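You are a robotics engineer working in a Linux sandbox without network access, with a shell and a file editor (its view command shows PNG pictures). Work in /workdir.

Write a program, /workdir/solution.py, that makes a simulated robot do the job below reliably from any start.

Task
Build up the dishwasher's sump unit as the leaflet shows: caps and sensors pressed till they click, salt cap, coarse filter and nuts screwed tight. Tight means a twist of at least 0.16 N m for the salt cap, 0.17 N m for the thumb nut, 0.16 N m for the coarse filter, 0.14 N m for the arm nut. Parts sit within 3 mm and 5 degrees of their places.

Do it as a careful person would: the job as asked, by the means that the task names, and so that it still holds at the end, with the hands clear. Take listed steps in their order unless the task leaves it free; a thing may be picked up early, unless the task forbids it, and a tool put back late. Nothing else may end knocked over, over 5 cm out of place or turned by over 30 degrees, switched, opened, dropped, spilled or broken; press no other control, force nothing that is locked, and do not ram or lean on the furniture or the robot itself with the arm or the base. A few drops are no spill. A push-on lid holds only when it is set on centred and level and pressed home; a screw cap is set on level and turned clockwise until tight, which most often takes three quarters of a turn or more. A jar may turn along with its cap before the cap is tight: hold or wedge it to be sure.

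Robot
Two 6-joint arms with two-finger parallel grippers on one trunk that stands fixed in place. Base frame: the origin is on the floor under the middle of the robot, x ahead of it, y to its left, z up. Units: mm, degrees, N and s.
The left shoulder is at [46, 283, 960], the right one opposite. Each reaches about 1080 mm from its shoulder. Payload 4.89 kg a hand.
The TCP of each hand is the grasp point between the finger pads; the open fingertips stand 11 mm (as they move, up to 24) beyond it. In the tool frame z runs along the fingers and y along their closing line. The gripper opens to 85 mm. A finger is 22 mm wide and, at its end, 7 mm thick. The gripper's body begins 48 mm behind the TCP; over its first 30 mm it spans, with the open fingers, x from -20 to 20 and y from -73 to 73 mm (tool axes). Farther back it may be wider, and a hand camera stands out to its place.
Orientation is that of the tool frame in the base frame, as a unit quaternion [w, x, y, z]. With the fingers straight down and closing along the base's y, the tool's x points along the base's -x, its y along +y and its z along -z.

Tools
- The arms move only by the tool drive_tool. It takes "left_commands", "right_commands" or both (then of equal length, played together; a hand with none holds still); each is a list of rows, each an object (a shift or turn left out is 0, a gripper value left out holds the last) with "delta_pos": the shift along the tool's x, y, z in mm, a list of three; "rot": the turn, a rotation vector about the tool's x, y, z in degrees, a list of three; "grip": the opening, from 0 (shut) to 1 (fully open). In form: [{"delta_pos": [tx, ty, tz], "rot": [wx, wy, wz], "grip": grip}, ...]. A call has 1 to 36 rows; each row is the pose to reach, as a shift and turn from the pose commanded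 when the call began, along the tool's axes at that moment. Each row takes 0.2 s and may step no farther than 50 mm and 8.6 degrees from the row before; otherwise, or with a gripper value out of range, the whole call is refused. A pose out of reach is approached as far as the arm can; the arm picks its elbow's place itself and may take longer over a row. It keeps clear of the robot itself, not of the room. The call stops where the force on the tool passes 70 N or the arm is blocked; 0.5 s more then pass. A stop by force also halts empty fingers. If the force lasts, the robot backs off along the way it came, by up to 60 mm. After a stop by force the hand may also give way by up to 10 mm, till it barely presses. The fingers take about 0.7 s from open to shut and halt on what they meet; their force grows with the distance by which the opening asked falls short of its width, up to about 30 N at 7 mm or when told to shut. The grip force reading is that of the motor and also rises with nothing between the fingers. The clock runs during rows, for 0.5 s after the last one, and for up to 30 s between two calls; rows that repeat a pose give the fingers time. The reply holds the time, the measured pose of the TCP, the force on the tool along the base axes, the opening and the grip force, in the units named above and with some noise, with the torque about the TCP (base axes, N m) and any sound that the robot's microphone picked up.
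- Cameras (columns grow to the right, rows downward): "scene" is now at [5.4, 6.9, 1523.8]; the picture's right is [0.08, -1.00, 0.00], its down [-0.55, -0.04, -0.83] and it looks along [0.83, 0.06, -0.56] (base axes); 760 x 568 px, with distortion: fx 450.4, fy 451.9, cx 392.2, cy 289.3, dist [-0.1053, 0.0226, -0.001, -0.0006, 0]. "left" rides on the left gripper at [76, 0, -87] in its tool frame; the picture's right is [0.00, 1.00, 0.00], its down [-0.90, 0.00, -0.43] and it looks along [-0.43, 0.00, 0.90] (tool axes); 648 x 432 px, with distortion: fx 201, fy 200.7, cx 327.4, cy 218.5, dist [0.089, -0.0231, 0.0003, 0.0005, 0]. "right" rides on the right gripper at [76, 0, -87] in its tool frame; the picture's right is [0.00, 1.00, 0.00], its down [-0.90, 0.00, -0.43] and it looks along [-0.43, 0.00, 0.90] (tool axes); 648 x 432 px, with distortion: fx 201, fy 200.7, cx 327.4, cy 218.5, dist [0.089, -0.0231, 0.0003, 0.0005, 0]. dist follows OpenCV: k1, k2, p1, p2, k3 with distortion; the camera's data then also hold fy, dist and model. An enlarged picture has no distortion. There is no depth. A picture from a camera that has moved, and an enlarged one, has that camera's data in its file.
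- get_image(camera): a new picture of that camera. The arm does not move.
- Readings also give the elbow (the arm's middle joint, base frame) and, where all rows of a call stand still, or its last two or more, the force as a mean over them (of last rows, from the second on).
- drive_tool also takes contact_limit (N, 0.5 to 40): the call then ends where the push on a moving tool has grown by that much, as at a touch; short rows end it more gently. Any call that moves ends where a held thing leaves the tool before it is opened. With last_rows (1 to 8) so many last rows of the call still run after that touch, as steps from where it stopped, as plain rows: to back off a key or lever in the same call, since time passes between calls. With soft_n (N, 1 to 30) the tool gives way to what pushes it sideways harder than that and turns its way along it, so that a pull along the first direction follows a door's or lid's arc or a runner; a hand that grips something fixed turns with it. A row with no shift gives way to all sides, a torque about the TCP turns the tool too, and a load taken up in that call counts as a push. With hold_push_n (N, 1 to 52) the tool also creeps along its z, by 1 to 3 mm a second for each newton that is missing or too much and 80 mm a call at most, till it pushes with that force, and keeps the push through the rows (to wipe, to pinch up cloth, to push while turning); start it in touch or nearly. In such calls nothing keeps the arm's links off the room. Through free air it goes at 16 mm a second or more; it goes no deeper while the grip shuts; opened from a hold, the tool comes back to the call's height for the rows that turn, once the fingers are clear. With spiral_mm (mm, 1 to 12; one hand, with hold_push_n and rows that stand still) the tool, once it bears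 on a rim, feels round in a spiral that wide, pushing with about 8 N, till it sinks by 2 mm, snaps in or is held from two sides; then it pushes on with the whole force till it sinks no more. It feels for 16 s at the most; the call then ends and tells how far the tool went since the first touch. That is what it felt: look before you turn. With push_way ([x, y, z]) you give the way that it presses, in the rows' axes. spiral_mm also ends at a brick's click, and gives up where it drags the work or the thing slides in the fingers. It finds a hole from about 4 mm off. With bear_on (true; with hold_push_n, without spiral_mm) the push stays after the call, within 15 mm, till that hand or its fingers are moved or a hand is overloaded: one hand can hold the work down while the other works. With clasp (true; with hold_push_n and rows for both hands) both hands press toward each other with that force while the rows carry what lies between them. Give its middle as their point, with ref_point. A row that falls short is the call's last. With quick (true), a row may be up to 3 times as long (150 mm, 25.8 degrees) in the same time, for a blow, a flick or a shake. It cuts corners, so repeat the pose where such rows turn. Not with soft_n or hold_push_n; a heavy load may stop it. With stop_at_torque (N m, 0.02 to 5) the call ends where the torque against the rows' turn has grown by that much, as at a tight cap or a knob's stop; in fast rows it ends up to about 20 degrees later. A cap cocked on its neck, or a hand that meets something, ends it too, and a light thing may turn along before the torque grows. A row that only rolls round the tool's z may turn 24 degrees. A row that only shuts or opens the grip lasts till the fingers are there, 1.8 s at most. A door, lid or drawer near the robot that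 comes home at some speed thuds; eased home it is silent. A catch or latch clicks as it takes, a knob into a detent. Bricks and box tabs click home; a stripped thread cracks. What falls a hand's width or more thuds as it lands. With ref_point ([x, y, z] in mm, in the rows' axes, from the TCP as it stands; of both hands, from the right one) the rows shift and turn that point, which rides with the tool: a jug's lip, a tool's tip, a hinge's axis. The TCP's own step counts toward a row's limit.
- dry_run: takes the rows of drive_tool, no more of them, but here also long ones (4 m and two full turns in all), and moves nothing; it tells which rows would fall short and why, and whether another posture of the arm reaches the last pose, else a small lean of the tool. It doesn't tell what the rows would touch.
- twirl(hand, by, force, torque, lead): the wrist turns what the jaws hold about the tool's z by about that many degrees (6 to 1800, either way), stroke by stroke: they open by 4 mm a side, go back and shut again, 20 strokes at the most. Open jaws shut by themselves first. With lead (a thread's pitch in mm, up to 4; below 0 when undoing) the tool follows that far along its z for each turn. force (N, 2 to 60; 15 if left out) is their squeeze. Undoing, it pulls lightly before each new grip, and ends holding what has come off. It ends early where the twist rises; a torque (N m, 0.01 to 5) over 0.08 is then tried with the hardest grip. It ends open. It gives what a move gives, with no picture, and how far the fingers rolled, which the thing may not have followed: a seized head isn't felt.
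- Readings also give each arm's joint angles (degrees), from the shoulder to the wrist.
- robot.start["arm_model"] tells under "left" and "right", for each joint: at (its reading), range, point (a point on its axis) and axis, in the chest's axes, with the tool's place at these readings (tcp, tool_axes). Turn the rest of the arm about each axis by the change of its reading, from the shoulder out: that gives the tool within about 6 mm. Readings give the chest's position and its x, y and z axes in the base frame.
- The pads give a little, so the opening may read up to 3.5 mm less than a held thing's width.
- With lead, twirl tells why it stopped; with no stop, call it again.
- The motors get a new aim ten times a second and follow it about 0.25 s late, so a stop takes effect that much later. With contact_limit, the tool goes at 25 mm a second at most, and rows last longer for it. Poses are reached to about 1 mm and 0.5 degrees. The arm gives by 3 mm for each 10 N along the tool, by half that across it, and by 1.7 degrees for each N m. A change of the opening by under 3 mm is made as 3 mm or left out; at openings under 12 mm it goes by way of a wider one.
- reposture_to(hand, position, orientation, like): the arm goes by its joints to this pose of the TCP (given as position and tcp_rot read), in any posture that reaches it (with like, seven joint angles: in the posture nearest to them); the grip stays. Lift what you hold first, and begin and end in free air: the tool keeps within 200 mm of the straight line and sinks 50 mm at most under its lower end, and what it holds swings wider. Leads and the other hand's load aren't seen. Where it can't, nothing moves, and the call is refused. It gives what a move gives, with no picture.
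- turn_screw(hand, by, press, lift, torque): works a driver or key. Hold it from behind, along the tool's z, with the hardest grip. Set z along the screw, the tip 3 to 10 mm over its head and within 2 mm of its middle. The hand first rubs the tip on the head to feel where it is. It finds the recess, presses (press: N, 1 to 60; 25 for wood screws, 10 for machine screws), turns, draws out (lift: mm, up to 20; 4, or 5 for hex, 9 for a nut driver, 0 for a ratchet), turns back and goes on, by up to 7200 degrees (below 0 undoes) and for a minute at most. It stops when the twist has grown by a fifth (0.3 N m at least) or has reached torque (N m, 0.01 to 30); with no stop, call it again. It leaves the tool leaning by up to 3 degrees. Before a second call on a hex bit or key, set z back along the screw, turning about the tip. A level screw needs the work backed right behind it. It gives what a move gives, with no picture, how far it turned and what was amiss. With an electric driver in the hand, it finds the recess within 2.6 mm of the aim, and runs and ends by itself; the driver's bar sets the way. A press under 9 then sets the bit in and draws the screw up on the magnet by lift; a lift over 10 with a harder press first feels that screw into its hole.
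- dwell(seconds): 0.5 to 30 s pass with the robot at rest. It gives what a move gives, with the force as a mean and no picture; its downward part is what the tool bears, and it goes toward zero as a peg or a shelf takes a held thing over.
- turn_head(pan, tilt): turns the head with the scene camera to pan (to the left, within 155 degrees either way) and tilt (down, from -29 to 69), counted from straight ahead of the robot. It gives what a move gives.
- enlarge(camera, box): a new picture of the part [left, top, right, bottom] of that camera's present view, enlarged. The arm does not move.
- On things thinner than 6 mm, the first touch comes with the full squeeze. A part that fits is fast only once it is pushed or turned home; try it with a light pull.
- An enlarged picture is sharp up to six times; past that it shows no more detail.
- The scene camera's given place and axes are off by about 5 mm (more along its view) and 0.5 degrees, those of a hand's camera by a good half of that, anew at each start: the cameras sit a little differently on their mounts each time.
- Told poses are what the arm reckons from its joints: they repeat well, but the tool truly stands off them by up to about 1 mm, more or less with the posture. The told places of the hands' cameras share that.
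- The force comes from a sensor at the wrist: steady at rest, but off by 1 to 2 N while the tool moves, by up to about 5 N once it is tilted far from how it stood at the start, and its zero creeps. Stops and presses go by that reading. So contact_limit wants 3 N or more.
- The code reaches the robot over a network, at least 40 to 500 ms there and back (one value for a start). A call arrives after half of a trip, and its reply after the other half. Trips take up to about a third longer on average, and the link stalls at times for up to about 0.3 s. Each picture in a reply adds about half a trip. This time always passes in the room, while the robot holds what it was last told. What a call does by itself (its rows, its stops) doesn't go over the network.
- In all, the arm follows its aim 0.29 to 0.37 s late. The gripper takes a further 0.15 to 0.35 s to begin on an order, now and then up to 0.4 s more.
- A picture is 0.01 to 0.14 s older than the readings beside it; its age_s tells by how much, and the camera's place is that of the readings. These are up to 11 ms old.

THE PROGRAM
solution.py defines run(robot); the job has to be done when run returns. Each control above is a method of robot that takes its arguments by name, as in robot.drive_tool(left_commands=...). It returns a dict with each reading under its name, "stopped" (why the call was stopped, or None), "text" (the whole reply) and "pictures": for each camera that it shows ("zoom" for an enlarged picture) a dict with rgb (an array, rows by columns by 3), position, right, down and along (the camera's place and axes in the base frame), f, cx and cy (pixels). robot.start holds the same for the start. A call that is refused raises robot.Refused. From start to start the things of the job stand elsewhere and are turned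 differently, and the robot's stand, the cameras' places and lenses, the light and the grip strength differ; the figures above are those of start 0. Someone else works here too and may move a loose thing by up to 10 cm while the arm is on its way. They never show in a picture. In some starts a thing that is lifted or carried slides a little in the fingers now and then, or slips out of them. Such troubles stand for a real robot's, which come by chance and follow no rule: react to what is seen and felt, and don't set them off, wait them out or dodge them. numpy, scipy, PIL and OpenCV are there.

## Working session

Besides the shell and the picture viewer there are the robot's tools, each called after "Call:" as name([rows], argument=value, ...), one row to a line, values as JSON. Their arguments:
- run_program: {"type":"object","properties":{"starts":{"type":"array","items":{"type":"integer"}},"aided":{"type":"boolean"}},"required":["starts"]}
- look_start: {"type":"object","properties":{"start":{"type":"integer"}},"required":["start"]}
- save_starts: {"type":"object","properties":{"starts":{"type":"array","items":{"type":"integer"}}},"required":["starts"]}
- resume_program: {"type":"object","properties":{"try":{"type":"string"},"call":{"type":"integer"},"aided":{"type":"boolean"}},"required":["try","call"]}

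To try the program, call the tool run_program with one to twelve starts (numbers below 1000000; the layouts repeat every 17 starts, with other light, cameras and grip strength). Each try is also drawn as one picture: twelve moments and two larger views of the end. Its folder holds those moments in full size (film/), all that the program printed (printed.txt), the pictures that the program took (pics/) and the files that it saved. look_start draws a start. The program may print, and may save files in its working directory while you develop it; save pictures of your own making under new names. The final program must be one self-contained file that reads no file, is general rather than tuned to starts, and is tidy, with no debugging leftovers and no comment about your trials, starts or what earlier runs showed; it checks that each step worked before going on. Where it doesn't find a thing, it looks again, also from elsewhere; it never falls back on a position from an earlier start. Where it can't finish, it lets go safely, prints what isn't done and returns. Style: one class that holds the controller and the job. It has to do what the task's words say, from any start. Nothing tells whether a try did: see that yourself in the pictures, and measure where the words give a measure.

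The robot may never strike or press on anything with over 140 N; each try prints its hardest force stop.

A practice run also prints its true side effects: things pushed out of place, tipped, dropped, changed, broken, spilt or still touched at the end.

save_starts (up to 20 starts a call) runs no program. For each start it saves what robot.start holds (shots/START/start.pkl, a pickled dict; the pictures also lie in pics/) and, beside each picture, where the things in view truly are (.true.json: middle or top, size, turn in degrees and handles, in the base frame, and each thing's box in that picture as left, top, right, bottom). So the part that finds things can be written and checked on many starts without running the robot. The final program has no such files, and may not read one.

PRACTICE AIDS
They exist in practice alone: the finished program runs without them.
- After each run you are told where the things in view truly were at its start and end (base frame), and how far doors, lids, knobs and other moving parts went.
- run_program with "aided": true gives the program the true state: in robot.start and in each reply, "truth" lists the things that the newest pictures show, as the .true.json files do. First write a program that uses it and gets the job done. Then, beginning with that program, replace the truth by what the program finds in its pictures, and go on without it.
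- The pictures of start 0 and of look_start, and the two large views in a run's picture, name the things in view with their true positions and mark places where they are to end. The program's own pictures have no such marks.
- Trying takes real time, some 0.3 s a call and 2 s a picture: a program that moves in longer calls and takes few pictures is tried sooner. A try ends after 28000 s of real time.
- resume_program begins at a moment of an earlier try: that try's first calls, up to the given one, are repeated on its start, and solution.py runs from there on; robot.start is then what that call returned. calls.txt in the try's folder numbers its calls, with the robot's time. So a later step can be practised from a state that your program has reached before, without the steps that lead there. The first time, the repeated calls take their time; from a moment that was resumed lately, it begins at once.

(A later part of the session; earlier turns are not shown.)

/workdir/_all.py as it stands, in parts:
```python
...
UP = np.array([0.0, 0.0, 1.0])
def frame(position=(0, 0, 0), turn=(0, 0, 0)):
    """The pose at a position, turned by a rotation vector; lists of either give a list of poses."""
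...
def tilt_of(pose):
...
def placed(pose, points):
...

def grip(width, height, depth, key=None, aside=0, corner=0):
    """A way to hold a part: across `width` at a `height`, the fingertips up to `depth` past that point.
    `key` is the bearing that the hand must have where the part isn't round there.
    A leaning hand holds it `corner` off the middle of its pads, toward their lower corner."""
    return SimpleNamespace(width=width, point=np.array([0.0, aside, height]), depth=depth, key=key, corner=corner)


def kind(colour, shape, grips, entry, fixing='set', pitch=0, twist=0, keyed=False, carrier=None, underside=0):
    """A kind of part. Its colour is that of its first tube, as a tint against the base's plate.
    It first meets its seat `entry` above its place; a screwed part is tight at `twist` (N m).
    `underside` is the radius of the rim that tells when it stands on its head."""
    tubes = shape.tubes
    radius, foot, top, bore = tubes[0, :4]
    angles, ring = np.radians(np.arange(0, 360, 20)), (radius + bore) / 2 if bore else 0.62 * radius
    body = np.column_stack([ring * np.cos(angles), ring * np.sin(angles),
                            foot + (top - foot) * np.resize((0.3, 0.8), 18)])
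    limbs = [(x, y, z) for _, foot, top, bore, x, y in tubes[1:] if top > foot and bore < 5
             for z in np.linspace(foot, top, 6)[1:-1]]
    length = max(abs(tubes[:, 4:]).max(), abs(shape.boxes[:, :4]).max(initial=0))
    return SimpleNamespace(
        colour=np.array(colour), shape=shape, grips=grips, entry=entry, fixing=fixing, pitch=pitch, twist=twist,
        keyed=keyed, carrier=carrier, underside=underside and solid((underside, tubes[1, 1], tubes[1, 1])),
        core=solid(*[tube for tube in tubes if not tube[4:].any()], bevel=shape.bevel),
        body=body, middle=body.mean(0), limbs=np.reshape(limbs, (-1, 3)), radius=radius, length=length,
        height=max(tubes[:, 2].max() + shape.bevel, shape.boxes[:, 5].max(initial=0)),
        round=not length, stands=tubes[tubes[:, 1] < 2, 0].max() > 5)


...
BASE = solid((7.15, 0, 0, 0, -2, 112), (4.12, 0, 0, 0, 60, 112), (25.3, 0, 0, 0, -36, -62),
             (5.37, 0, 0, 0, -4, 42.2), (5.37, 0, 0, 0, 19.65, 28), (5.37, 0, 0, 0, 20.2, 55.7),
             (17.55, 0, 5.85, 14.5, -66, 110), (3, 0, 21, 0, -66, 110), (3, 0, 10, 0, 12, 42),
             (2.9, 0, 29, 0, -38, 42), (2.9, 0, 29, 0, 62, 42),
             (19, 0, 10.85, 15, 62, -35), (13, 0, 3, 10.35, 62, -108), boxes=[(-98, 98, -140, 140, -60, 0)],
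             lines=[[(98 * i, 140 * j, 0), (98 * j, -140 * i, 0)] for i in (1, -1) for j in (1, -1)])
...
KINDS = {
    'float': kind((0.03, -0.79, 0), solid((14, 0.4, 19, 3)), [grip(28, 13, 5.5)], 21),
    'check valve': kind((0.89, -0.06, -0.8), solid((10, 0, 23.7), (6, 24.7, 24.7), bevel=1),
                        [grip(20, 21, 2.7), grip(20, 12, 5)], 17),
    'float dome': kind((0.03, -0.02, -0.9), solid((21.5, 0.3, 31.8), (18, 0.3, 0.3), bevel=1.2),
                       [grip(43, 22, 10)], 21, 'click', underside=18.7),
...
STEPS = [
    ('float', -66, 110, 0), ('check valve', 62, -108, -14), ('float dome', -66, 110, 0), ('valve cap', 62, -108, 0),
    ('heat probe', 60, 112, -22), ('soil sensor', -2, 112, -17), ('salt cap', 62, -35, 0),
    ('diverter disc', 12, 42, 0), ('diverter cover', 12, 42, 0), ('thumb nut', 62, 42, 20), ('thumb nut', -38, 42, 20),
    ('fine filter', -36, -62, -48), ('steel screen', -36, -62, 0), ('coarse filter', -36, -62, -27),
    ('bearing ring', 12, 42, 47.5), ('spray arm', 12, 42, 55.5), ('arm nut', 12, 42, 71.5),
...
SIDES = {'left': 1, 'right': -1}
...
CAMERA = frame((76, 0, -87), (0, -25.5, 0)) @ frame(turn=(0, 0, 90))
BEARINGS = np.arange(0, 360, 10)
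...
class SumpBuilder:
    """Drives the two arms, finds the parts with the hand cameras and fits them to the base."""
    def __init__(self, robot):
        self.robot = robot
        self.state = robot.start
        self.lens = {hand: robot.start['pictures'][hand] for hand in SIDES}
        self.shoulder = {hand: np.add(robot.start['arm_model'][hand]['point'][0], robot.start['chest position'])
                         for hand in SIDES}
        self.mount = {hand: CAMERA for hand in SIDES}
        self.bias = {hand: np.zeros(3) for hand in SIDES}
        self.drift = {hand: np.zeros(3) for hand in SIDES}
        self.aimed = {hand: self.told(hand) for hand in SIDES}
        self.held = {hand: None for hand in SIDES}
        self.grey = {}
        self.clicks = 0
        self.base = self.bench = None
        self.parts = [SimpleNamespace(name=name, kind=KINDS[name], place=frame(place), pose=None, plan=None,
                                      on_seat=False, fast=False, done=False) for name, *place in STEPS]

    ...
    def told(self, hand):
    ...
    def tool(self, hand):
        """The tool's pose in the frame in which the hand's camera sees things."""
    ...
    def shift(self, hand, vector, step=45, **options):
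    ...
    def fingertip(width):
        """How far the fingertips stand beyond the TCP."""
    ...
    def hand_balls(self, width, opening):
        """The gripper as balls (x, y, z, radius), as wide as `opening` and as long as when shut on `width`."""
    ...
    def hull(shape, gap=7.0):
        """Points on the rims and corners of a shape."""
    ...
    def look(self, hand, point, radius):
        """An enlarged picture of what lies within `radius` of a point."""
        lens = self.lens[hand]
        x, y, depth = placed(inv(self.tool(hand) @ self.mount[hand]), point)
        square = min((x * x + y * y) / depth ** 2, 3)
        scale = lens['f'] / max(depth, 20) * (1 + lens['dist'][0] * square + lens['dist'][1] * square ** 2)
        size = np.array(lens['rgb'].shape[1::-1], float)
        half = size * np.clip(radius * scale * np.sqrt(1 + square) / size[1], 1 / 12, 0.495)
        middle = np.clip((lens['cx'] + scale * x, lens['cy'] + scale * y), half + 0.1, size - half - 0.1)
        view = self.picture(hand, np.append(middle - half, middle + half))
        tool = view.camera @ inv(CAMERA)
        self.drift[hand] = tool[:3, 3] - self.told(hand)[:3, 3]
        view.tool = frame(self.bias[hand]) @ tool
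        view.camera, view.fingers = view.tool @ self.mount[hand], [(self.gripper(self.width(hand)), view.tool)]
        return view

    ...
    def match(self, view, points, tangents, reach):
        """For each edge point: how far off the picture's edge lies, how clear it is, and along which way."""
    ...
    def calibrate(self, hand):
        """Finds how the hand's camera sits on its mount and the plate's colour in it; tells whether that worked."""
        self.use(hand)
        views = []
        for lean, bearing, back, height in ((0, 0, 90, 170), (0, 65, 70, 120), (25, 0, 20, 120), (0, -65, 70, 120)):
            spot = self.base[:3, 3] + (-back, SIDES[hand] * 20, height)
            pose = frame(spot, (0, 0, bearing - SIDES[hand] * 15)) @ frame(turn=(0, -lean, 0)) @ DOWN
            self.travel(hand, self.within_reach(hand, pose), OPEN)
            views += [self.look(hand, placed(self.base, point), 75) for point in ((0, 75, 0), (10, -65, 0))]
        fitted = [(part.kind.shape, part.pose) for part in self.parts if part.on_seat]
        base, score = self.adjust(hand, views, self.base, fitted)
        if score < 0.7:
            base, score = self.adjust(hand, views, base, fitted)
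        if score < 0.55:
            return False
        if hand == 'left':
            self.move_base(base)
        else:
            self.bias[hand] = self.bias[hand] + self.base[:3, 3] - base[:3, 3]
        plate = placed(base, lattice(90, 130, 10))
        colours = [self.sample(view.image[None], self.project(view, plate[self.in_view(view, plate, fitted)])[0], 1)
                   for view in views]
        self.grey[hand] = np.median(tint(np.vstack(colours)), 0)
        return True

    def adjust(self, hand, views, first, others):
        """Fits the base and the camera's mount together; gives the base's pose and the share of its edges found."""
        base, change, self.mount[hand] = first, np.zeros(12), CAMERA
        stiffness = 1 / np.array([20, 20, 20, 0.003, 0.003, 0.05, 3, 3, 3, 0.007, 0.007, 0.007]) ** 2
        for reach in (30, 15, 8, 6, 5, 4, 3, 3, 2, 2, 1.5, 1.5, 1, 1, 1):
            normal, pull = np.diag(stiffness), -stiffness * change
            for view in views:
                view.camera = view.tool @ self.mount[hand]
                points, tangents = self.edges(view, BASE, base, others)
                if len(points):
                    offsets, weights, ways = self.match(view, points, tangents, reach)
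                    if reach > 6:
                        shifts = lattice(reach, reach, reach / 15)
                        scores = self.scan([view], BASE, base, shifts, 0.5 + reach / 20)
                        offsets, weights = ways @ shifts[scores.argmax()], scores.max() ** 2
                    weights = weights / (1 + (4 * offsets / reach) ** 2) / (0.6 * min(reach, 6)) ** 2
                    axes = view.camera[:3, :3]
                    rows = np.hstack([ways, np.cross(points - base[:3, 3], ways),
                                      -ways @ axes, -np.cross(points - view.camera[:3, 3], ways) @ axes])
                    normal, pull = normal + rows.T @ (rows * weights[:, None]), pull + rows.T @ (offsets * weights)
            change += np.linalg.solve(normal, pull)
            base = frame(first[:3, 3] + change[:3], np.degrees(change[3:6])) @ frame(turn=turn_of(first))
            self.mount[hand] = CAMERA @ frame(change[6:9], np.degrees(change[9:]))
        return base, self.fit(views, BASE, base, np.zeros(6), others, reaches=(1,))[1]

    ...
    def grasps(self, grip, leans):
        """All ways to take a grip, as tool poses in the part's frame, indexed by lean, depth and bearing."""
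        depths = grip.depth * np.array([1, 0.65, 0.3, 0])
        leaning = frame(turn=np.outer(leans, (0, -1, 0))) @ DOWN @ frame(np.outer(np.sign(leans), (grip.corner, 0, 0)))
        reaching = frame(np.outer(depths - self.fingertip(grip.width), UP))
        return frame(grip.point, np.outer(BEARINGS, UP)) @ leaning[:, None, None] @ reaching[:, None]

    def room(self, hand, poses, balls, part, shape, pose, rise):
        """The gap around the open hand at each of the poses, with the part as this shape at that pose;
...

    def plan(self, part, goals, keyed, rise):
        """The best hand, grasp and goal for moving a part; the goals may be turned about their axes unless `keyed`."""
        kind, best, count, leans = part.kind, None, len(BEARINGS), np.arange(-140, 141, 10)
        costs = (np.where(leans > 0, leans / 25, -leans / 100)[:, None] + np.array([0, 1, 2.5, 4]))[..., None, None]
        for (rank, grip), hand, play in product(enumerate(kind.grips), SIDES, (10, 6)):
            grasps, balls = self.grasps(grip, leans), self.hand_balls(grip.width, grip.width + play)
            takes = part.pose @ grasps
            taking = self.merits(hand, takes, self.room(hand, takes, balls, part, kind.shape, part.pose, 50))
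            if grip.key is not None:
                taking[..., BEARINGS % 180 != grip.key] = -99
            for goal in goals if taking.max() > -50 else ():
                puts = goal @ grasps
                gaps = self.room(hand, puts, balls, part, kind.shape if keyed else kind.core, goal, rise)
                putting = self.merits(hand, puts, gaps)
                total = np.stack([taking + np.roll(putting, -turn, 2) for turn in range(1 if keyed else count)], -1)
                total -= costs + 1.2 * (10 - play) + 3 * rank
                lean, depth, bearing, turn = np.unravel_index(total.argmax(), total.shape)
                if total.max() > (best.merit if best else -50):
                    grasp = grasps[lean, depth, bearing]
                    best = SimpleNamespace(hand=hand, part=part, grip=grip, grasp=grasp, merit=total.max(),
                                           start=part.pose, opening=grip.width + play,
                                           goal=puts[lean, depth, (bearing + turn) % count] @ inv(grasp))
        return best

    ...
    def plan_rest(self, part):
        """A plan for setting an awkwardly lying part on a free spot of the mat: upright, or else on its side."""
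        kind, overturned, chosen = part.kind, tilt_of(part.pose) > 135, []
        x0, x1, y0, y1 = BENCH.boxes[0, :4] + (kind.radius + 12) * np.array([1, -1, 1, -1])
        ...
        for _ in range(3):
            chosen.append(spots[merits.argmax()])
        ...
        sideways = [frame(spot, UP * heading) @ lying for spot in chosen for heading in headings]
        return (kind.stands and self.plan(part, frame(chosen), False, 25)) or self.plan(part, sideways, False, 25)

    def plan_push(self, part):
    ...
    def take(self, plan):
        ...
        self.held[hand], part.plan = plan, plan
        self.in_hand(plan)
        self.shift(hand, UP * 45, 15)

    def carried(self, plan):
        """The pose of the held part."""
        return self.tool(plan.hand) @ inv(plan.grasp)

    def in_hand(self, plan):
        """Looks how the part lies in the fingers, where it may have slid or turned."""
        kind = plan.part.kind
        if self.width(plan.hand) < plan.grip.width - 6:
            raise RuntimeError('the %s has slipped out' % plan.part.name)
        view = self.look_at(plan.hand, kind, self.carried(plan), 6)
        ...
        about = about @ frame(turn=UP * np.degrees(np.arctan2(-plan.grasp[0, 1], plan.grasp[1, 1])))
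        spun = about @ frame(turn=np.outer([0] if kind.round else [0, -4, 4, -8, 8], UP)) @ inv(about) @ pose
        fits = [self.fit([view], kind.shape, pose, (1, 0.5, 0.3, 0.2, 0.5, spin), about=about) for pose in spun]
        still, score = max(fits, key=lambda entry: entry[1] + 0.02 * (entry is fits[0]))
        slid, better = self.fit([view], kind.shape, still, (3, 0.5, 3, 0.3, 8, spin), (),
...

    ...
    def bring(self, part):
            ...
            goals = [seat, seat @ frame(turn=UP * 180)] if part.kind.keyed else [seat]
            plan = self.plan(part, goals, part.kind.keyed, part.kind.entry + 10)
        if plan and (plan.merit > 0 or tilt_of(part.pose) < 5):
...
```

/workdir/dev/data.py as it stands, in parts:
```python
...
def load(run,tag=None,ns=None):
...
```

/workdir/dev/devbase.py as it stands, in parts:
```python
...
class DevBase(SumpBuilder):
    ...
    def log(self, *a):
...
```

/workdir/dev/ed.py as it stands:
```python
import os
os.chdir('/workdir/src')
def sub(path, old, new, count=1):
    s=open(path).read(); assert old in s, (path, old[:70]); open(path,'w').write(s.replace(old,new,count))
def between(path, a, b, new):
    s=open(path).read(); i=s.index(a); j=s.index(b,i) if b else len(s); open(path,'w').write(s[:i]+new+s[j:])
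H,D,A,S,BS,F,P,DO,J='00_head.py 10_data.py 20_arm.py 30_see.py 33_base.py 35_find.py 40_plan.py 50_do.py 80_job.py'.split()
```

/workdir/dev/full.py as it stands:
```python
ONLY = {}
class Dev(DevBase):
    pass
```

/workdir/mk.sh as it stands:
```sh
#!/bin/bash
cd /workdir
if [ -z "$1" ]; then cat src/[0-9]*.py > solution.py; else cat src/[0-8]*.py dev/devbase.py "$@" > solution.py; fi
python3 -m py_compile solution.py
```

```bash
cd /workdir; awk '/===== 7/,/===== 8/' runs/020_start107/log.txt | grep -v '^#' | cut -c1-170 | head -48
```

```text
* ===== 7 diverter disc call 447 t 748
* inspect diverter disc v182-183 [-152.   284.1  -60. ] t0.0 y0 -> [-152.1  284.8  -60. ] t0.0 y0 s0.86/0.85 cpu0
* plan left grip16 open26 lean0 merit11.0 tipz7.2 take0 put0 goal [12. 42.  0.] t0.0 y0 
   fit diverter disc v[184] d[ 0.12  0.56 -0.06] r[-0.  -0.   0.1] s0.92 n237 at [-152.   285.3  -60.1] t0.0 y0
   fit diverter disc v[185] d[0.06 0.2  0.02] r[-0. -0.  0.] s0.78 n135 at [-151.9  285.2  -60.1] t0.2 y0
   fit diverter disc v[185] d[0.06 0.18 0.03] r[-0. -0.  0.] s0.78 n136 at [-151.9  285.1  -60.1] t0.2 y-4
   fit diverter disc v[185] d[0.06 0.18 0.02] r[-0. -0.  0.] s0.82 n138 at [-151.9  285.1  -60.1] t0.2 y4
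   fit diverter disc v[185] d[0.07 0.19 0.03] r[-0. -0.  0.] s0.81 n137 at [-151.9  285.2  -60.1] t0.2 y-8
   fit diverter disc v[185] d[0.06 0.17 0.03] r[-0. -0.  0.] s0.79 n137 at [-151.9  285.1  -60.1] t0.2 y8
   fit diverter disc v[185] d[-0.03  0.01  0.06] r[-0.  0.  0.] s0.82 n138 at [-152.   285.1  -60. ] t0.2 y4
   fit diverter disc v[186] d[ 0.01  0.04 -0.  ] r[-0. -0. -0.] s0.82 n139 at [13.1 42.1 19.6] t0.3 y0
   fit diverter disc v[186] d[0.01 0.05 0.01] r[-0. -0.  0.] s0.83 n136 at [13.1 42.2 19.7] t0.3 y-4
   fit diverter disc v[186] d[ 0.01  0.04 -0.  ] r[-0. -0. -0.] s0.84 n136 at [13.1 42.1 19.6] t0.3 y4
   fit diverter disc v[186] d[0.01 0.06 0.  ] r[-0. -0.  0.] s0.81 n137 at [13.1 42.2 19.6] t0.3 y-8
   fit diverter disc v[186] d[0.01 0.05 0.01] r[-0. -0. -0.] s0.83 n133 at [13.1 42.1 19.7] t0.3 y8
   fit diverter disc v[186] d[ 0.    0.   -0.01] r[-0. -0. -0.] s0.84 n136 at [13.1 42.1 19.6] t0.3 y4
   fit base v[187] d[ 0.3   0.28 -0.23] r[-0.  0.  0.] s0.82 n153 at [ 0.3  0.3 -0.2] t0.0 y0
* lower 4 8.4 
* lower 8 -3.7 
   fit base v[188] d[ 0.3  -0.5  -0.07] r[-0.  0.  0.] s0.78 n166 at [ 0.3 -0.5 -0. ] t0.0 y0
   fit base v[189] d[-0.36  0.23  0.3 ] r[-0.1  0.  -0. ] s0.85 n274 at [-0.4  0.2  0.3] t0.1 y-0
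   fit diverter disc v[188, 189] d[ 0.57 -0.29 -0.38] r[-0.2  0.  -7.9] s0.88 n209 at [12.6 41.7 -0.1] t0.2 y-8
   fit diverter disc v[188, 189] d[ 0.57 -0.29 -0.38] r[-0.2  0.  -7.9] s0.88 n209 at [12.6 41.7 -0.1] t0.2 y-8
   fit base v[190] d[ 0.02 -0.03 -0.49] r[-0.1  0.1 -0. ] s0.84 n260 at [ 0.  -0.  -0.4] t0.1 y-0
   fit diverter disc v[188, 189, 190] d[ 0.5  -0.24  0.28] r[-0.2  0.  -8. ] s0.91 n210 at [12.5 41.8 -0.2] t0.3 y-8
   fit diverter disc v[188, 189, 190] d[ 0.5  -0.24  0.28] r[-0.2  0.  -8. ] s0.91 n210 at [12.5 41.8 -0.2] t0.3 y-8
* check diverter disc v190 None [12.5 41.8 -0.2] t0.3 y-8 
* inspect diverter disc v192-193 [12.5 41.8 -0.2] t0.3 y-8 -> [12.5 41.9 -0. ] t0.0 y-8 s0.94/0.94 cpu0
* plan left grip16 open26 lean0 merit11.0 tipz7.2 take0 put0 goal [12. 42.  0.] t0.0 y-0 
   fit diverter disc v[194] d[0.16 0.26 0.  ] r[-0.  0. -0.] s0.91 n206 at [12.7 42.1  0. ] t0.0 y-8
   fit diverter disc v[195] d[-0.12  0.28  0.01] r[-0. -0. -0.] s0.83 n137 at [12.3 41.6 -0.1] t0.1 y-8
   fit diverter disc v[195] d[-0.13  0.28  0.02] r[-0. -0. -0.] s0.82 n131 at [12.3 41.6 -0. ] t0.1 y-12
   fit diverter disc v[195] d[-0.12  0.27  0.01] r[-0.  -0.  -0.3] s0.83 n138 at [12.3 41.6 -0.1] t0.1 y-4
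   fit diverter disc v[195] d[-0.13  0.27  0.02] r[-0.  0. -0.] s0.84 n131 at [12.3 41.6 -0. ] t0.1 y-16
   fit diverter disc v[195] d[-0.12  0.28  0.01] r[-0.  -0.   0.1] s0.81 n135 at [12.3 41.6 -0.1] t0.1 y0
   fit diverter disc v[195] d[-0.03  0.02  0.06] r[-0.  0. -0.] s0.83 n137 at [12.3 41.6  0. ] t0.1 y-8
   fit diverter disc v[196] d[-0.02  0.01 -0.  ] r[ 0. -0. -0.] s0.82 n138 at [11.9 41.7 20.3] t0.2 y-0
   fit diverter disc v[196] d[-0.03  0.    0.01] r[ 0.  0. -0.] s0.83 n132 at [11.9 41.7 20.4] t0.2 y-4
   fit diverter disc v[196] d[-0.02  0.01 -0.  ] r[ 0.  -0.  -0.3] s0.82 n139 at [11.9 41.7 20.3] t0.2 y3
   fit diverter disc v[196] d[-0.03  0.01  0.02] r[ 0. -0. -0.] s0.84 n127 at [11.9 41.7 20.4] t0.2 y-8
   fit diverter disc v[196] d[-0.02  0.    0.  ] r[ 0. -0. -0.] s0.80 n137 at [11.9 41.7 20.3] t0.2 y8
   fit diverter disc v[196] d[-0.02  0.    0.05] r[ 0.  0. -0.] s0.84 n129 at [11.9 41.7 20.4] t0.2 y-8
   fit base v[197] d[ 0.26 -0.01 -0.16] r[-0.  0.  0.] s0.87 n130 at [ 0.3 -0.  -0.1] t0.0 y0
* lower 4 -0.2 
   fit base v[198] d[-0.15 -0.15 -0.21] r[-0.  0. -0.] s0.82 n170 at [-0.2 -0.1 -0.2] t0.0 y-0
   fit base v[199] d[-0.04  0.02  0.26] r[-0.1  0.1  0. ] s0.84 n277 at [-0.   0.   0.3] t0.1 y0
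   fit diverter disc v[198, 199] d[-0.18 -0.42 -0.39] r[-0.2  0.   7.9] s0.93 n209 at [11.8 41.6 -0.1] t0.2 y8
   fit diverter disc v[198, 199] d[-0.18 -0.42 -0.39] r[-0.2  0.   7.9] s0.93 n209 at [11.8 41.6 -0.1] t0.2 y8
```

```bash
cd /workdir; python3 - <<'E'
import re,glob,collections
res=collections.defaultdict(list)
for d in sorted(glob.glob('runs/020_*')):
    L=[re.match(r'\s+fit (.*) v\[(\d+)\] .* s([\d.]+) n\d+ at .* y(-?\d+)',l) for l in open(d+'/log.txt')]
    g=collections.OrderedDict()
    for m in L:
        if m: g.setdefault((m[1],m[2]),[]).append((float(m[3]),int(m[4])))
    for (n,v),x in g.items():
        if len(x)==6:
            b=max(x[1:5]); dy=(x[5][1]-x[0][1]+180)%360-180
            res[n].append(f'{b[0]-x[0][0]:+.2f}/{dy}')
for n,r in res.items(): print(n,' '.join(r))
E
```

```text
diverter disc +0.04/4 +0.02/4 +0.01/0 +0.02/-8 -0.02/1 +0.01/0 +0.01/0 +0.01/0 +0.02/-8 +0.01/0 +0.00/0 +0.01/0 +0.00/0 -0.03/0 +0.01/0 -0.01/0 +0.00/0 +0.00/0 -0.01/0 -0.02/0 +0.00/0
diverter cover -0.15/0 -0.16/0 +0.01/0 -0.14/0 -0.14/0 -0.13/0 -0.14/0 -0.14/0 -0.15/0 -0.15/0 -0.05/0 -0.09/0 -0.17/0 -0.17/0
coarse filter +0.01/0 +0.00/0 +0.01/0 +0.00/0 -0.01/0 -0.01/0 +0.09/-12 +0.00/0 +0.01/0 +0.01/0 -0.01/0 -0.01/0 -0.01/0 -0.01/0 -0.01/0
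spray arm -0.36/0 -0.34/0 -0.11/0 -0.30/0 -0.32/0 -0.31/0 -0.38/0 -0.34/0 -0.38/0 -0.32/0 -0.70/0 -0.45/0 -0.41/0 -0.61/0 -0.58/0
```

```bash
cd /workdir; python3 - <<'E'
exec(open('dev/ed.py').read())
sub(DO,"np.outer([0] if kind.round else [0, -4, 4, -8, 8], UP)","np.outer([0] if kind.length < 20 else [0, -4, 4, -8, 8], UP)")
sub(DO,"        spun = about @ frame(turn=np.outer([0] if kind.length < 20 else [0, -4, 4, -8, 8], UP)) @ inv(about) @ pose\n",
"        spun = about @ frame(turn=np.outer((0, -4, 4, -8, 8) if kind.length > 20 else 0, UP)) @ inv(about) @ pose\n")
sub(DO,"entry[1] + 0.02 * (entry is fits[0])","entry[1] + 0.04 * (entry is fits[0])")
sub(H,"        self.mount = {hand: CAMERA for hand in SIDES}\n","        self.mount = {hand: CAMERA for hand in SIDES}\n        self.told_mount = {hand: CAMERA for hand in SIDES}\n") if 'self.mount = {' in open(H).read() else sub(A,"        self.mount = {hand: CAMERA for hand in SIDES}\n","        self.mount = {hand: CAMERA for hand in SIDES}\n        self.told_mount = {hand: CAMERA for hand in SIDES}\n")
sub(S,"""        tool = view.camera @ inv(CAMERA)
        self.drift[hand] = tool[:3, 3] - self.told(hand)[:3, 3]
""","""        tool = view.camera @ inv(self.told_mount[hand])
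        view.drift = self.drift[hand] = tool[:3, 3] - self.told(hand)[:3, 3]
""")
sub(BS,"""        fitted = [(part.kind.shape, part.pose) for part in self.parts if part.on_seat]
        base, score = self.adjust(hand, views, self.base, fitted)
""","""        self.note_told_mount(hand, views)
        fitted = [(part.kind.shape, part.pose) for part in self.parts if part.on_seat]
        base, score = self.adjust(hand, views, self.base, fitted)
""")
sub(BS,"""    def adjust(self, hand""",'''    def note_told_mount(self, hand, views):
        """Where the camera's given place is off the usual one, the drift in the pictures turns with the tool."""
        axes = np.vstack([np.hstack([view.tool[:3, :3], np.eye(3)]) for view in views])
        offset = (np.linalg.pinv(axes) @ np.hstack([view.drift for view in views]))[:3]
        if norm(offset) > 1.6:
            self.told_mount[hand] = frame(offset) @ self.told_mount[hand]
            for view in views:
                view.tool = view.tool @ frame(-offset)

    def adjust(self, hand''')
E
grep -n 'inspect float dome\|MISHAP\|stopped\|! ' runs/020_start116/log.txt | cut -c1-200 | head -20; python3 dev/mont.py /tmp/m.png 3 500 runs/020_start116/v/{098,099,100}.png
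```

```text
108:* inspect float dome v57-58 [-158.8  201.   -60. ] t0.0 y-0 -> [-158.7  201.2  -60. ] t0.0 y-0 s0.87/0.87 cpu0
118:#130 t200 l10  p[752.8 169.2 887.3] F[-0.4, 0.5, -0.3] T0.01 w6.8/1.6 [-10.8  10.7  45.4] heard: thud | stopped in row 7 (left hand): the held thing left the tool; the commanded pose is now the me
119:*  ! 130 heard: thud | stopped in row 7 (left hand): the held thing left the tool; the commanded pose is now the measured one
120:* MISHAP 130 the left hand stopped short: stopped in row 7 (left hand): the held thing left the tool; the commanded pose is now the measured one
124:* inspect float dome v62-64 [-76.8 120.7   0. ] t0.1 y-9 -> None s0.37/0.15 cpu3
139:* inspect float dome v78-80 [-118.1  143.8  -39. ] t88.5 y5 -> [-117.8  144.3  -38.1] t90.1 y-10 s0.75/0.60 cpu4
158:* inspect float dome v98-100 [-117.8  144.3  -38.1] t90.1 y-10 -> [-117.5  144.3  -38.1] t90.0 y-10 s0.73/0.60 cpu4
169:* inspect float dome v102-104 [-117.6  116.5  -38.1] t90.0 y-10 -> [-116.   131.5  -38.2] t90.2 y11 s0.73/0.18 cpu4
180:* inspect float dome v106-108 [-115.6  117.4  -38.2] t90.2 y11 -> [-115.1  130.3  -38. ] t90.2 y8 s0.75/0.28 cpu5
191:* inspect float dome v110-112 [-115.4  112.8  -38. ] t90.2 y8 -> [-114.1  129.4  -37.8] t90.2 y5 s0.78/0.17 cpu3
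202:* inspect float dome v114-116 [-113.9  112.6  -37.8] t90.2 y5 -> [-116.3  124.8  -37.9] t90.2 y-3 s0.74/0.22 cpu3
213:* inspect float dome v118-120 [-116.5  109.5  -37.9] t90.2 y-3 -> [-115.2  125.5  -38. ] t90.2 y7 s0.76/0.20 cpu4
224:* inspect float dome v122-124 [-116.   105.9  -38. ] t90.2 y7 -> [-118.   120.8  -37.7] t90.2 y-0 s0.74/0.63 cpu5
235:* inspect float dome v126-128 [-117.2   94.6  -37.7] t90.2 y-0 -> None s0.23/0.12 cpu3
249:* inspect float dome v142-144 [-101.2   86.3  -38. ] t90.7 y-4 -> [-116.1  115.9  -38. ] t90.1 y11 s0.69/0.62 cpu4
254:* inspect float dome v146-148 [-116.1  115.9  -38. ] t90.1 y11 -> [-116.1  116.   -38. ] t90.2 y12 s0.68/0.64 cpu4
265:* inspect float dome v150-152 [-115.4   98.   -38. ] t90.2 y12 -> [-112.1  112.3  -38.1] t90.2 y-0 s0.75/0.20 cpu4
276:* inspect float dome v154-156 [-112.5  129.4  -38.1] t90.2 y-0 -> [-103.4  121.3  -38.1] t90.0 y-2 s0.70/0.25 cpu3
287:* inspect float dome v158-160 [-103.6   86.6  -38.1] t90.0 y-2 -> [-121.    95.7  -38.3] t90.0 y-4 s0.72/0.66 cpu4
298:* inspect float dome v162-164 [-120.3  130.7  -38.3] t90.0 y-4 -> [-107.2  121.2  -38.4] t90.0 y-1 s0.75/0.36 cpu4
```

View /tmp/m.png

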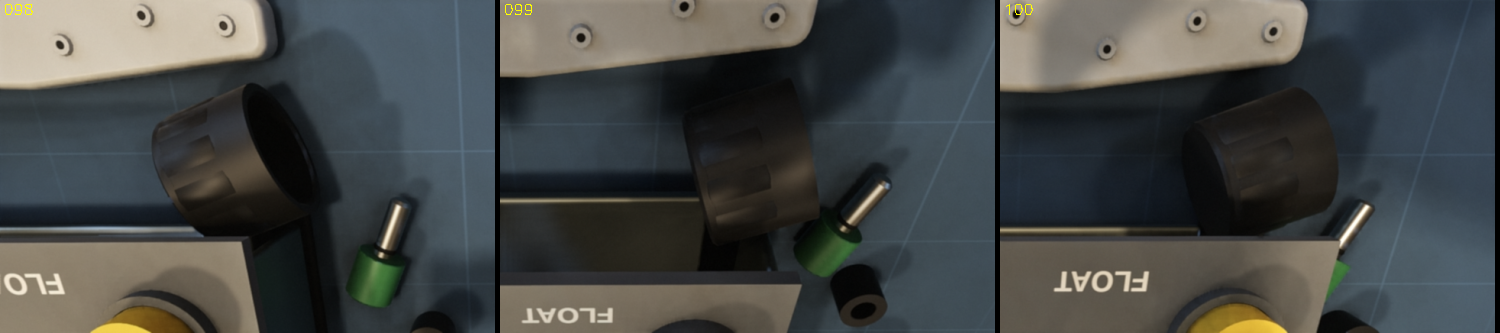

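```bash
cd /workdir; sed -n '158,200p' runs/020_start116/log.txt | cut -c1-150; sed -n '190,197p' runs/020_start116/calls.txt | cut -c1-150; cat dev/resume.json
```

```text
* inspect float dome v98-100 [-117.8  144.3  -38.1] t90.1 y-10 -> [-117.5  144.3  -38.1] t90.0 y-10 s0.73/0.60 cpu4
* plan None 
* plan None 
#195 t323 l7  p[707.6 176.5 823.3] F[-0.1, -0.4, -0.9] T0.02 w53.2/0.0  
#196 t326 l13 cont=6 p[707.4 176.2 772.6] F[-0.7, 0.2, -1.0] T-0.01 w53.2/0.0  
#197 t329 l16 cont=5 p[706.7 148.4 773.3] F[-0.8, -0.8, 0.5] T0.04 w53.2/0.4  force@11
#199 t332 l1  p[706.8 149.7 772.6] F[-0.8, -0.5, 0.2] T0.02 w53.2/0.7  
#200 t334 l5  p[707.1 150.6 823.2] F[-0.4, -0.4, -1.2] T0.01 w53.2/0.1  
#201 t336 l7  p[760.2 248.9 902.4] F[-0.5, 0.4, 0.2] T-0.01 w85.1/0.0  
#204 t338 l5  p[700.9 105.2 908.3] F[0.0, 0.1, -0.9] T0.0 w85.1/0.0  
#206 t340 l5  p[760.6  50.  903.1] F[-0.6, 0.8, -0.5] T-0.01 w85.1/0.0  
* inspect float dome v102-104 [-117.6  116.5  -38.1] t90.0 y-10 -> [-116.   131.5  -38.2] t90.2 y11 s0.73/0.18 cpu4
* plan None 
* plan None 
#208 t353 l8  p[707.6 163.4 822.7] F[-0.2, -0.2, -0.9] T0.01 w53.2/0.1  
#209 t356 l13 cont=6 p[708.  163.2 772.2] F[-0.5, 0.1, -0.2] T0.0 w53.2/0.1  
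#210 t358 l16 cont=5 p[707.6 149.6 772.8] F[-0.5, 1.1, 0.4] T0.03 w53.6/0.8  force@7
#212 t361 l1  p[707.7 151.8 773. ] F[0.3, -0.2, -0.6] T0.0 w53.2/0.1  
#213 t362 l5  p[707.5 151.8 822.6] F[-0.3, 0.1, -1.1] T-0.02 w53.2/0.1  
#214 t364 l7  p[763.1 249.5 903. ] F[-0.3, 0.8, 0.1] T-0.02 w85.1/0.0  
#217 t367 l5  p[703.5 106.9 908.7] F[0.4, -0.2, -1.0] T0.01 w85.1/0.1  
#219 t368 l5  p[763.9  50.9 902.9] F[-0.4, 0.8, -0.5] T0.0 w85.1/0.0  
* inspect float dome v106-108 [-115.6  117.4  -38.2] t90.2 y11 -> [-115.1  130.3  -38. ] t90.2 y8 s0.75/0.28 cpu5
* plan None 
* plan None 
#221 t382 l8  p[708.9 163.9 821.2] F[-0.7, -0.6, -0.8] T0.03 w53.2/0.1  
#222 t385 l13 cont=6 p[709.4 163.9 771.6] F[-0.2, -0.4, -0.4] T0.03 w53.2/0.0  
#223 t387 l16 cont=5 p[708.8 146.8 772.4] F[-1.6, 0.6, 0.5] T0.03 w53.6/0.9  force@8
#225 t390 l1  p[708.9 148.9 771.5] F[-0.6, 0.1, -0.6] T0.06 w53.6/0.0  
#226 t392 l5  p[708.8 149.1 821.5] F[0.0, 0.1, -0.8] T-0.01 w53.2/0.1  
#227 t394 l8  p[764.2 245.  901. ] F[-0.8, 0.4, -0.7] T-0.01 w85.1/0.1  
#230 t396 l5  p[704.1 102.  907.9] F[0.0, -0.4, -0.6] T0.03 w85.1/0.0  
#232 t398 l5  p[763.5  46.9 902.4] F[-0.7, 0.8, -0.9] T-0.01 w85.1/0.1  
* inspect float dome v110-112 [-115.4  112.8  -38. ] t90.2 y8 -> [-114.1  129.4  -37.8] t90.2 y5 s0.78/0.17 cpu3
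* plan None 
* plan None 
#234 t409 l8  p[706.9 159.8 821.4] F[-0.3, 0.1, -1.0] T-0.01 w53.2/0.0  
#235 t412 l13 cont=6 p[707.  160.  771.8] F[-0.1, 0.1, -0.9] T0.0 w53.2/0.0  
#236 t414 l16 cont=5 p[706.6 142.5 772.6] F[-0.6, 0.1, -0.3] T-0.01 w53.2/0.1  force@8
#238 t417 l1  p[706.4 144.7 772. ] F[-0.2, 0.0, -0.6] T-0.01 w53.2/0.1  
#239 t419 l5  p[706.2 144.8 821.8] F[0.1, 0.2, -1.5] T-0.03 w53.2/0.0  
#240 t421 l7  p[763.9 244.3 902.5] F[-0.1, 0.7, -0.1] T-0.01 w85.1/0.1  
#243 t423 l5  p[703.7 101.3 908.8] F[-0.1, -0.4, -1.0] T0.02 w85.1/0.0  
190 306.7 s enlarge
191 308.5 s drive_tool
192 308.6 s enlarge
193 310.4 s drive_tool
194 310.5 s enlarge
195 323.2 s drive_tool
196 326.5 s drive_tool
197 329.4 s drive_tool
{"27": "/workdir/runs/016_start27/state_4.pkl", "62": "/workdir/runs/016_start62/state_4.pkl"}
```

```bash
cd /workdir; python3 - <<'E'
exec(open('dev/ed.py').read())
between(H,'def grip(','def kind(','''def grip(width, height, depth, key=None, aside=0, corner=0, ends=False):
    """A way to hold a part: across `width` at a `height`, the fingertips up to `depth` past that point.
    `key` is the bearing that the hand must have where the part isn't round there.
    A leaning hand holds it `corner` off the middle of its pads, toward their lower corner.
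    With `ends`, the fingers close on the top and the foot of a lying part."""
    return SimpleNamespace(width=width, point=np.array([0.0, aside, height]), depth=depth, key=key, corner=corner,
                           ends=ends)


''')
sub(P,"""        reaching = frame(np.outer(depths - self.fingertip(grip.width), UP))
""","""        reaching = frame(np.outer(depths - self.fingertip(grip.width), UP), UP * 90 * grip.ends)
""")
sub(P,'''    def plan(self, part, goals, keyed, rise):
        """The best hand, grasp and goal for moving a part; the goals may be turned about their axes unless `keyed`."""
        kind, best, count, leans = part.kind, None, len(BEARINGS), np.arange(-140, 141, 10)
        costs = (np.where(leans > 0, leans / 25, -leans / 100)[:, None] + np.array([0, 1, 2.5, 4]))[..., None, None]
        for (rank, grip), hand, play in product(enumerate(kind.grips), SIDES, (10, 6)):
''','''    def plan(self, part, grips, goals, keyed, rise):
        """The best hand, grasp and goal for moving a part; the goals may be turned about their axes unless `keyed`."""
        kind, best, count = part.kind, None, len(BEARINGS)
        for (rank, grip), hand, play in product(enumerate(grips), SIDES, (10, 6)):
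            leans = np.array([-90, 90]) if grip.ends else np.arange(-140, 141, 10)
            costs = (np.where(leans > 0, leans / 25, -leans / 100)[:, None] + np.array([0, 1, 2.5, 4]))[..., None, None]
''')
sub(P,"""        return (kind.stands and self.plan(part, frame(chosen), False, 25)) or self.plan(part, sideways, False, 25)
""","""        by_ends = [grip(kind.height, kind.height / 2, 3, ends=True)]
        return (kind.stands and self.plan(part, kind.grips, frame(chosen), False, 25)
                or self.plan(part, kind.grips, sideways, False, 25)
                or kind.stands and kind.round and self.plan(part, by_ends, sideways, False, 25))
""")
sub(DO,"self.plan(part, goals, part.kind.keyed,","self.plan(part, part.kind.grips, goals, part.kind.keyed,")
sub(DO,"""        self.in_hand(plan)
        self.shift(hand, UP * 45, 15)
""","""        self.in_hand(plan)
        if (depth := self.overhung(part)) > 0:
            self.shift(hand, UP * 13, 7)
            self.shift(hand, -depth * self.base[:3, 0], 7)
        self.shift(hand, UP * 45, 15)

    def overhung(self, part):
        \"\"\"How far a part on the mat has to come forward to be clear of the plate, whose front edge overhangs.\"\"\"
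        x, y, z = placed(inv(self.base) @ part.pose, self.hull(part.kind.shape)).T
        front, _, _, side, _, _ = BASE.boxes[0]
        return x[abs(y) < side + 2].max(initial=-999) - front + 3 if x.mean() < front and z.mean() < 0 else 0
""")
E
./mk.sh dev/full.py; export OMP_NUM_THREADS=1; cat > /tmp/t_ends.py <<'E'
import pickle,glob,sys,re,time,numpy as np
src=''.join(open(f).read() for f in sorted(glob.glob('/workdir/src/[0-8]*.py')))
exec(src)
np.set_printoptions(suppress=True,precision=1,linewidth=200)
b=SumpBuilder.__new__(SumpBuilder); vars(b).update(pickle.load(open('runs/020_start116/state_2.pkl','rb')))
for p,(n,*pl) in zip(b.parts,STEPS): p.kind=KINDS[n]
for vn in (101,105,113,125,149,157,161):
    v=pickle.load(open(f'runs/020_start116/v/{vn:03d}.pkl','rb'))
    v2=pickle.load(open(f'runs/020_start116/v/{vn+1:03d}.pkl','rb'))
    for p,(n,pose,on) in zip(b.parts,v['parts']): p.pose=pose
    part=b.parts[2]
    if part.pose is None: continue
    t=time.time(); pl=b.plan_rest(part); r=inv(b.base)@part.pose
    print(vn,placed(r,part.kind.middle),r[:3,2].round(2),'overhung',round(b.overhung(part),1),pl and (pl.hand,pl.grip.width,round(pl.merit,1),round(180-tilt_of(part.pose@pl.grasp)),(inv(b.base)@pl.goal)[:3,3]),round(time.time()-t,1))
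E
python3 /tmp/t_ends.py
```

```text
Traceback (most recent call last):
  File "<stdin>", line 2, in <module>
  File "<string>", line 6, in between
ValueError: substring not found
Traceback (most recent call last):
  File "/tmp/t_ends.py", line 14, in <module>
    print(vn,placed(r,part.kind.middle),r[:3,2].round(2),'overhung',round(b.overhung(part),1),pl and (pl.hand,pl.grip.width,round(pl.merit,1),round(180-tilt_of(part.pose@pl.grasp)),(inv(b.base)@pl.goal)[:3,3]),round(time.time()-t,1))
                                                                          ^^^^^^^^^^
AttributeError: 'SumpBuilder' object has no attribute 'overhung'
```

```bash
cd /workdir; grep -n '^def grip(\|^def kind(' src/*; python3 - <<'E'
exec(open('dev/ed.py').read())
between(D,'def grip(','def kind(','''def grip(width, height, depth, key=None, aside=0, corner=0, ends=False):
    """A way to hold a part: across `width` at a `height`, the fingertips up to `depth` past that point.
    `key` is the bearing that the hand must have where the part isn't round there.
    A leaning hand holds it `corner` off the middle of its pads, toward their lower corner.
    With `ends`, the fingers close on the top and the foot of a lying part."""
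    return SimpleNamespace(width=width, point=np.array([0.0, aside, height]), depth=depth, key=key, corner=corner,
                           ends=ends)


''')
sub(P,"""        reaching = frame(np.outer(depths - self.fingertip(grip.width), UP))
""","""        reaching = frame(np.outer(depths - self.fingertip(grip.width), UP), UP * 90 * grip.ends)
""")
sub(P,'''    def plan(self, part, goals, keyed, rise):
        """The best hand, grasp and goal for moving a part; the goals may be turned about their axes unless `keyed`."""
        kind, best, count, leans = part.kind, None, len(BEARINGS), np.arange(-140, 141, 10)
        costs = (np.where(leans > 0, leans / 25, -leans / 100)[:, None] + np.array([0, 1, 2.5, 4]))[..., None, None]
        for (rank, grip), hand, play in product(enumerate(kind.grips), SIDES, (10, 6)):
''','''    def plan(self, part, grips, goals, keyed, rise):
        """The best hand, grasp and goal for moving a part; the goals may be turned about their axes unless `keyed`."""
        kind, best, count = part.kind, None, len(BEARINGS)
        for (rank, grip), hand, play in product(enumerate(grips), SIDES, (10, 6)):
            leans = np.array([-90, 90]) if grip.ends else np.arange(-140, 141, 10)
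            costs = (np.where(leans > 0, leans / 25, -leans / 100)[:, None] + np.array([0, 1, 2.5, 4]))[..., None, None]
''')
sub(P,"""        return (kind.stands and self.plan(part, frame(chosen), False, 25)) or self.plan(part, sideways, False, 25)
""","""        by_ends = [grip(kind.height, kind.height / 2, 3, ends=True)]
        return (kind.stands and self.plan(part, kind.grips, frame(chosen), False, 25)
                or self.plan(part, kind.grips, sideways, False, 25)
                or kind.stands and kind.round and self.plan(part, by_ends, sideways, False, 25))
""")
sub(DO,"self.plan(part, goals, part.kind.keyed,","self.plan(part, part.kind.grips, goals, part.kind.keyed,")
sub(DO,"""        self.in_hand(plan)
        self.shift(hand, UP * 45, 15)
""","""        self.in_hand(plan)
        if (depth := self.overhung(part)) > 0:
            self.shift(hand, UP * 13, 7)
            self.shift(hand, -depth * self.base[:3, 0], 7)
        self.shift(hand, UP * 45, 15)

    def overhung(self, part):
        \"\"\"How far a part on the mat has to come forward to be clear of the plate, whose front edge overhangs.\"\"\"
        x, y, z = placed(inv(self.base) @ part.pose, self.hull(part.kind.shape)).T
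        front, _, _, side, _, _ = BASE.boxes[0]
        return x[abs(y) < side + 2].max(initial=-999) - front + 3 if x.mean() < front and z.mean() < 0 else 0
""")
E
./mk.sh dev/full.py; export OMP_NUM_THREADS=1; python3 /tmp/t_ends.py
```

```text
src/10_data.py:1:def grip(width, height, depth, key=None, aside=0, corner=0):
src/10_data.py:8:def kind(colour, shape, grips, entry, fixing='set', pitch=0, twist=0, keyed=False, carrier=None, underside=0):
101 [-111.6   99.9  -38.1] [ 0.3 -0.9 -0. ] overhung 14.2 None 1.6
105 [-108.   101.5  -38.3] [ 0.4 -0.9 -0. ] overhung 18.4 None 1.1
113 [-107.6   96.1  -37.8] [ 0.4 -0.9 -0. ] overhung 18.5 None 0.9
125 [-108.4   79.4  -37.8] [ 0.5 -0.9 -0. ] overhung 18.2 None 0.9
149 [-107.5   82.2  -38.1] [ 0.5 -0.9 -0. ] overhung 19.0 None 0.9
157 [-104.4   69.   -38.1] [-0. -1. -0.] overhung 18.8 None 1.0
161 [-112.7  114.8  -38.3] [ 0.4 -0.9  0. ] overhung 13.6 None 1.0
```

```bash
cd /workdir; export OMP_NUM_THREADS=1; cat > /tmp/t_ends.py <<'E'
import pickle,glob,sys,re,time,numpy as np
src=''.join(open(f).read() for f in sorted(glob.glob('/workdir/src/[0-8]*.py')))
exec(src)
np.set_printoptions(suppress=True,precision=1,linewidth=220)
b=SumpBuilder.__new__(SumpBuilder); vars(b).update(pickle.load(open('runs/020_start116/state_2.pkl','rb')))
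for p,(n,*pl) in zip(b.parts,STEPS): p.kind=KINDS[n]
for vn,pos in ((98,(-117.5,144.3,-38.1)),(105,(-116,131.5,-38.2)),(113,(-114.1,129.4,-37.8)),(125,(-118,120.8,-37.7))):
    v=pickle.load(open(f'runs/020_start116/v/{vn:03d}.pkl','rb'))
    for p,(n,pose,on) in zip(b.parts,v['parts']): p.pose=pose
    part=b.parts[2]; part.pose[:3,3]=placed(b.base,pos)
    t=time.time(); pl=b.plan_rest(part); r=inv(b.base)@part.pose
    print(vn,placed(r,part.kind.middle),r[:3,2].round(2),'overhung',round(b.overhung(part),1),pl and (pl.hand,pl.grip.width,round(pl.merit,1),round(180-tilt_of(part.pose@pl.grasp)),(inv(b.base)@pl.goal)[:3,3]),round(time.time()-t,1))
    g=grip(33,16.5,3,ends=True); takes=part.pose@b.grasps(g,np.array([-90,90]))
    gaps=b.room('left',takes,b.hand_balls(33,39),part,part.kind.shape,part.pose,50)
    for i in range(2):
        ok=gaps[i,3]>-90; print(np.round(np.degrees(np.arcsin(takes[i,3,ok,0,2]))),gaps[i,3][ok])
E
python3 /tmp/t_ends.py
```

```text
98 [-111.5  127.7  -38.1] [ 0.3 -0.9 -0. ] overhung 14.4 None 1.0
[-46. -37. -28. -19.  -9.  -0.   9.  19.  28.  37.  46.  54.  62.] [-13.2 -11.8 -13.  -13.5  -6.   -4.   -4.   -3.2  -2.2  -1.    0.4  -1.4 -76.7]
[ 54.  62. -46. -37. -28. -19.  -9.  -0.   9.  19.  28.  37.  46.] [  1.7 -76.7 -23.1 -11.8 -13.  -13.5  -6.   -4.   -4.   -3.2  -2.2  -1.    0.4]
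105 [-108.4  115.6  -38.3] [ 0.4 -0.9 -0. ] overhung 18.1 None 0.9
[-48. -40. -31. -22. -14.  -5.   4.  13.  22.  31.  40.  48.  55.] [-12.9  -9.8  -6.  -10.8 -10.5  -4.5  -4.   -4.   -4.   -4.   -3.7  -3.7 -20.3]
[-48. -40. -31. -22. -14.  -5.   4.  13.  22.  31.  40.  48.  55.] [-12.9 -14.4  -6.  -10.8 -10.5  -4.5  -4.   -4.   -4.   -4.   -3.7  -3.7  -2.7]
113 [-107.8  112.9  -37.9] [ 0.4 -0.9 -0. ] overhung 18.3 None 1.0
[-42. -33. -24. -15.  -5.   4.  13.  22.  32.  41.  49.  57.] [-10.5  -6.1 -11.4 -10.4  -4.   -4.   -4.   -4.   -3.7  -3.7  -3.1 -26.7]
[-42. -33. -24. -15.  -5.   4.  13.  22.  32.  41.  49.  57.] [-10.5  -6.1 -11.4 -10.4  -4.   -4.   -4.   -4.   -3.7  -3.7  -3.1  -1.7]
125 [-109.2  105.5  -37.8] [ 0.5 -0.9 -0. ] overhung 17.4 None 0.9
[-42. -34. -26. -18.  -9.  -0.   8.  17.  25.  33.  41.  48.  54.] [-12.9 -11.7 -12.5 -13.2  -4.8  -4.   -4.   -4.   -4.   -4.   -3.7  -3.7 -53.1]
[ 48.  54. -42. -34. -26. -18.  -9.  -0.   8.  17.  25.  33.  41.] [ -3.7 -53.1 -23.9 -11.7 -12.5 -13.2  -4.8  -4.   -4.   -4.   -4.   -4.   -3.7]
```

```bash
cd /workdir; export OMP_NUM_THREADS=1; python3 - <<'E'
exec(open('dev/ed.py').read())
sub(P,"depths = grip.depth * np.array([1, 0.65, 0.3, 0])","depths = grip.depth * (np.array([1, 0.65, 0.3, 0]) - grip.ends)")
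sub(P,"grip(kind.height, kind.height / 2, 3, ends=True)","grip(kind.height, kind.height / 2, kind.radius - 7, ends=True)")
sub(D,"With `ends`, the fingers close on the top and the foot of a lying part.","With `ends`, the fingers close on the top and the foot of a lying part, up to `depth` short of its axis.")
E
sed -i 's/g=grip(33,16.5,3,/g=grip(33,16.5,14.5,/' /tmp/t_ends.py; python3 /tmp/t_ends.py
```

```text
98 [-111.5  127.7  -38.1] [ 0.3 -0.9 -0. ] overhung 14.4 ('left', np.float64(33.0), np.float64(6.6), 60, array([-133.9,  214.5,  -36.5])) 1.2
[-37. -28. -19.  -9.  -0.   9.  19.  28.  37.  46.  54.  62.] [-11.4 -12.5  -9.9 -13.6  -9.2  -1.8   1.4   3.3   3.4   3.4   3.3 -63.5]
[ 54.  62. -37. -28. -19.  -9.  -0.   9.  19.  28.  37.  46.] [  3.3 -63.5 -11.4 -12.5  -9.9 -13.6  -9.2  -1.8   1.4   3.3   3.4   3.4]
105 [-108.4  115.6  -38.3] [ 0.4 -0.9 -0. ] overhung 18.1 ('left', np.float64(33.0), np.float64(4.1), 55, array([-133.9,  214.5,  -36.5])) 1.2
[-40. -31. -22. -14.  -5.   4.  13.  22.  31.  40.  48.  55.] [ -8.1  -7.5  -7.   -9.  -10.   -8.7  -4.   -2.1   1.    3.4   3.3 -17.7]
[-40. -31. -22. -14.  -5.   4.  13.  22.  31.  40.  48.  55.] [ -8.1  -7.5  -7.   -9.  -10.   -8.7  -4.   -2.1   1.    3.4   3.3   3.3]
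113 [-107.8  112.9  -37.9] [ 0.4 -0.9 -0. ] overhung 18.3 ('left', np.float64(33.0), np.float64(4.1), 54, array([-133.9,  214.5,  -36.5])) 1.4
[-42. -33. -24. -15.  -5.   4.  13.  22.  32.  41.  49.  57.] [ -9.   -8.2  -6.7  -8.1  -9.1  -7.7  -4.   -1.3   1.9   3.4   3.3 -11. ]
[-42. -33. -24. -15.  -5.   4.  13.  22.  32.  41.  49.  57.] [-9.  -8.2 -6.7 -8.1 -9.1 -7.7 -4.  -1.3  1.9  3.4  3.3  3.3]
125 [-109.2  105.5  -37.8] [ 0.5 -0.9 -0. ] overhung 17.4 ('left', np.float64(33.0), np.float64(3.9), 60, array([-133.9,  214.5,  -36.5])) 1.6
[-42. -34. -26. -18.  -9.  -0.   8.  17.  25.  33.  41.  48.  54.] [-14.7 -10.8 -12.3  -9.2 -10.   -8.5  -7.3  -4.   -1.5   1.4   3.4   3.3 -38.2]
[ 48.  54. -42. -34. -26. -18.  -9.  -0.   8.  17.  25.  33.  41.] [  3.3 -38.2 -14.7 -10.8 -12.3  -9.2 -10.   -8.5  -7.3  -4.   -1.5   1.4   3.4]
```

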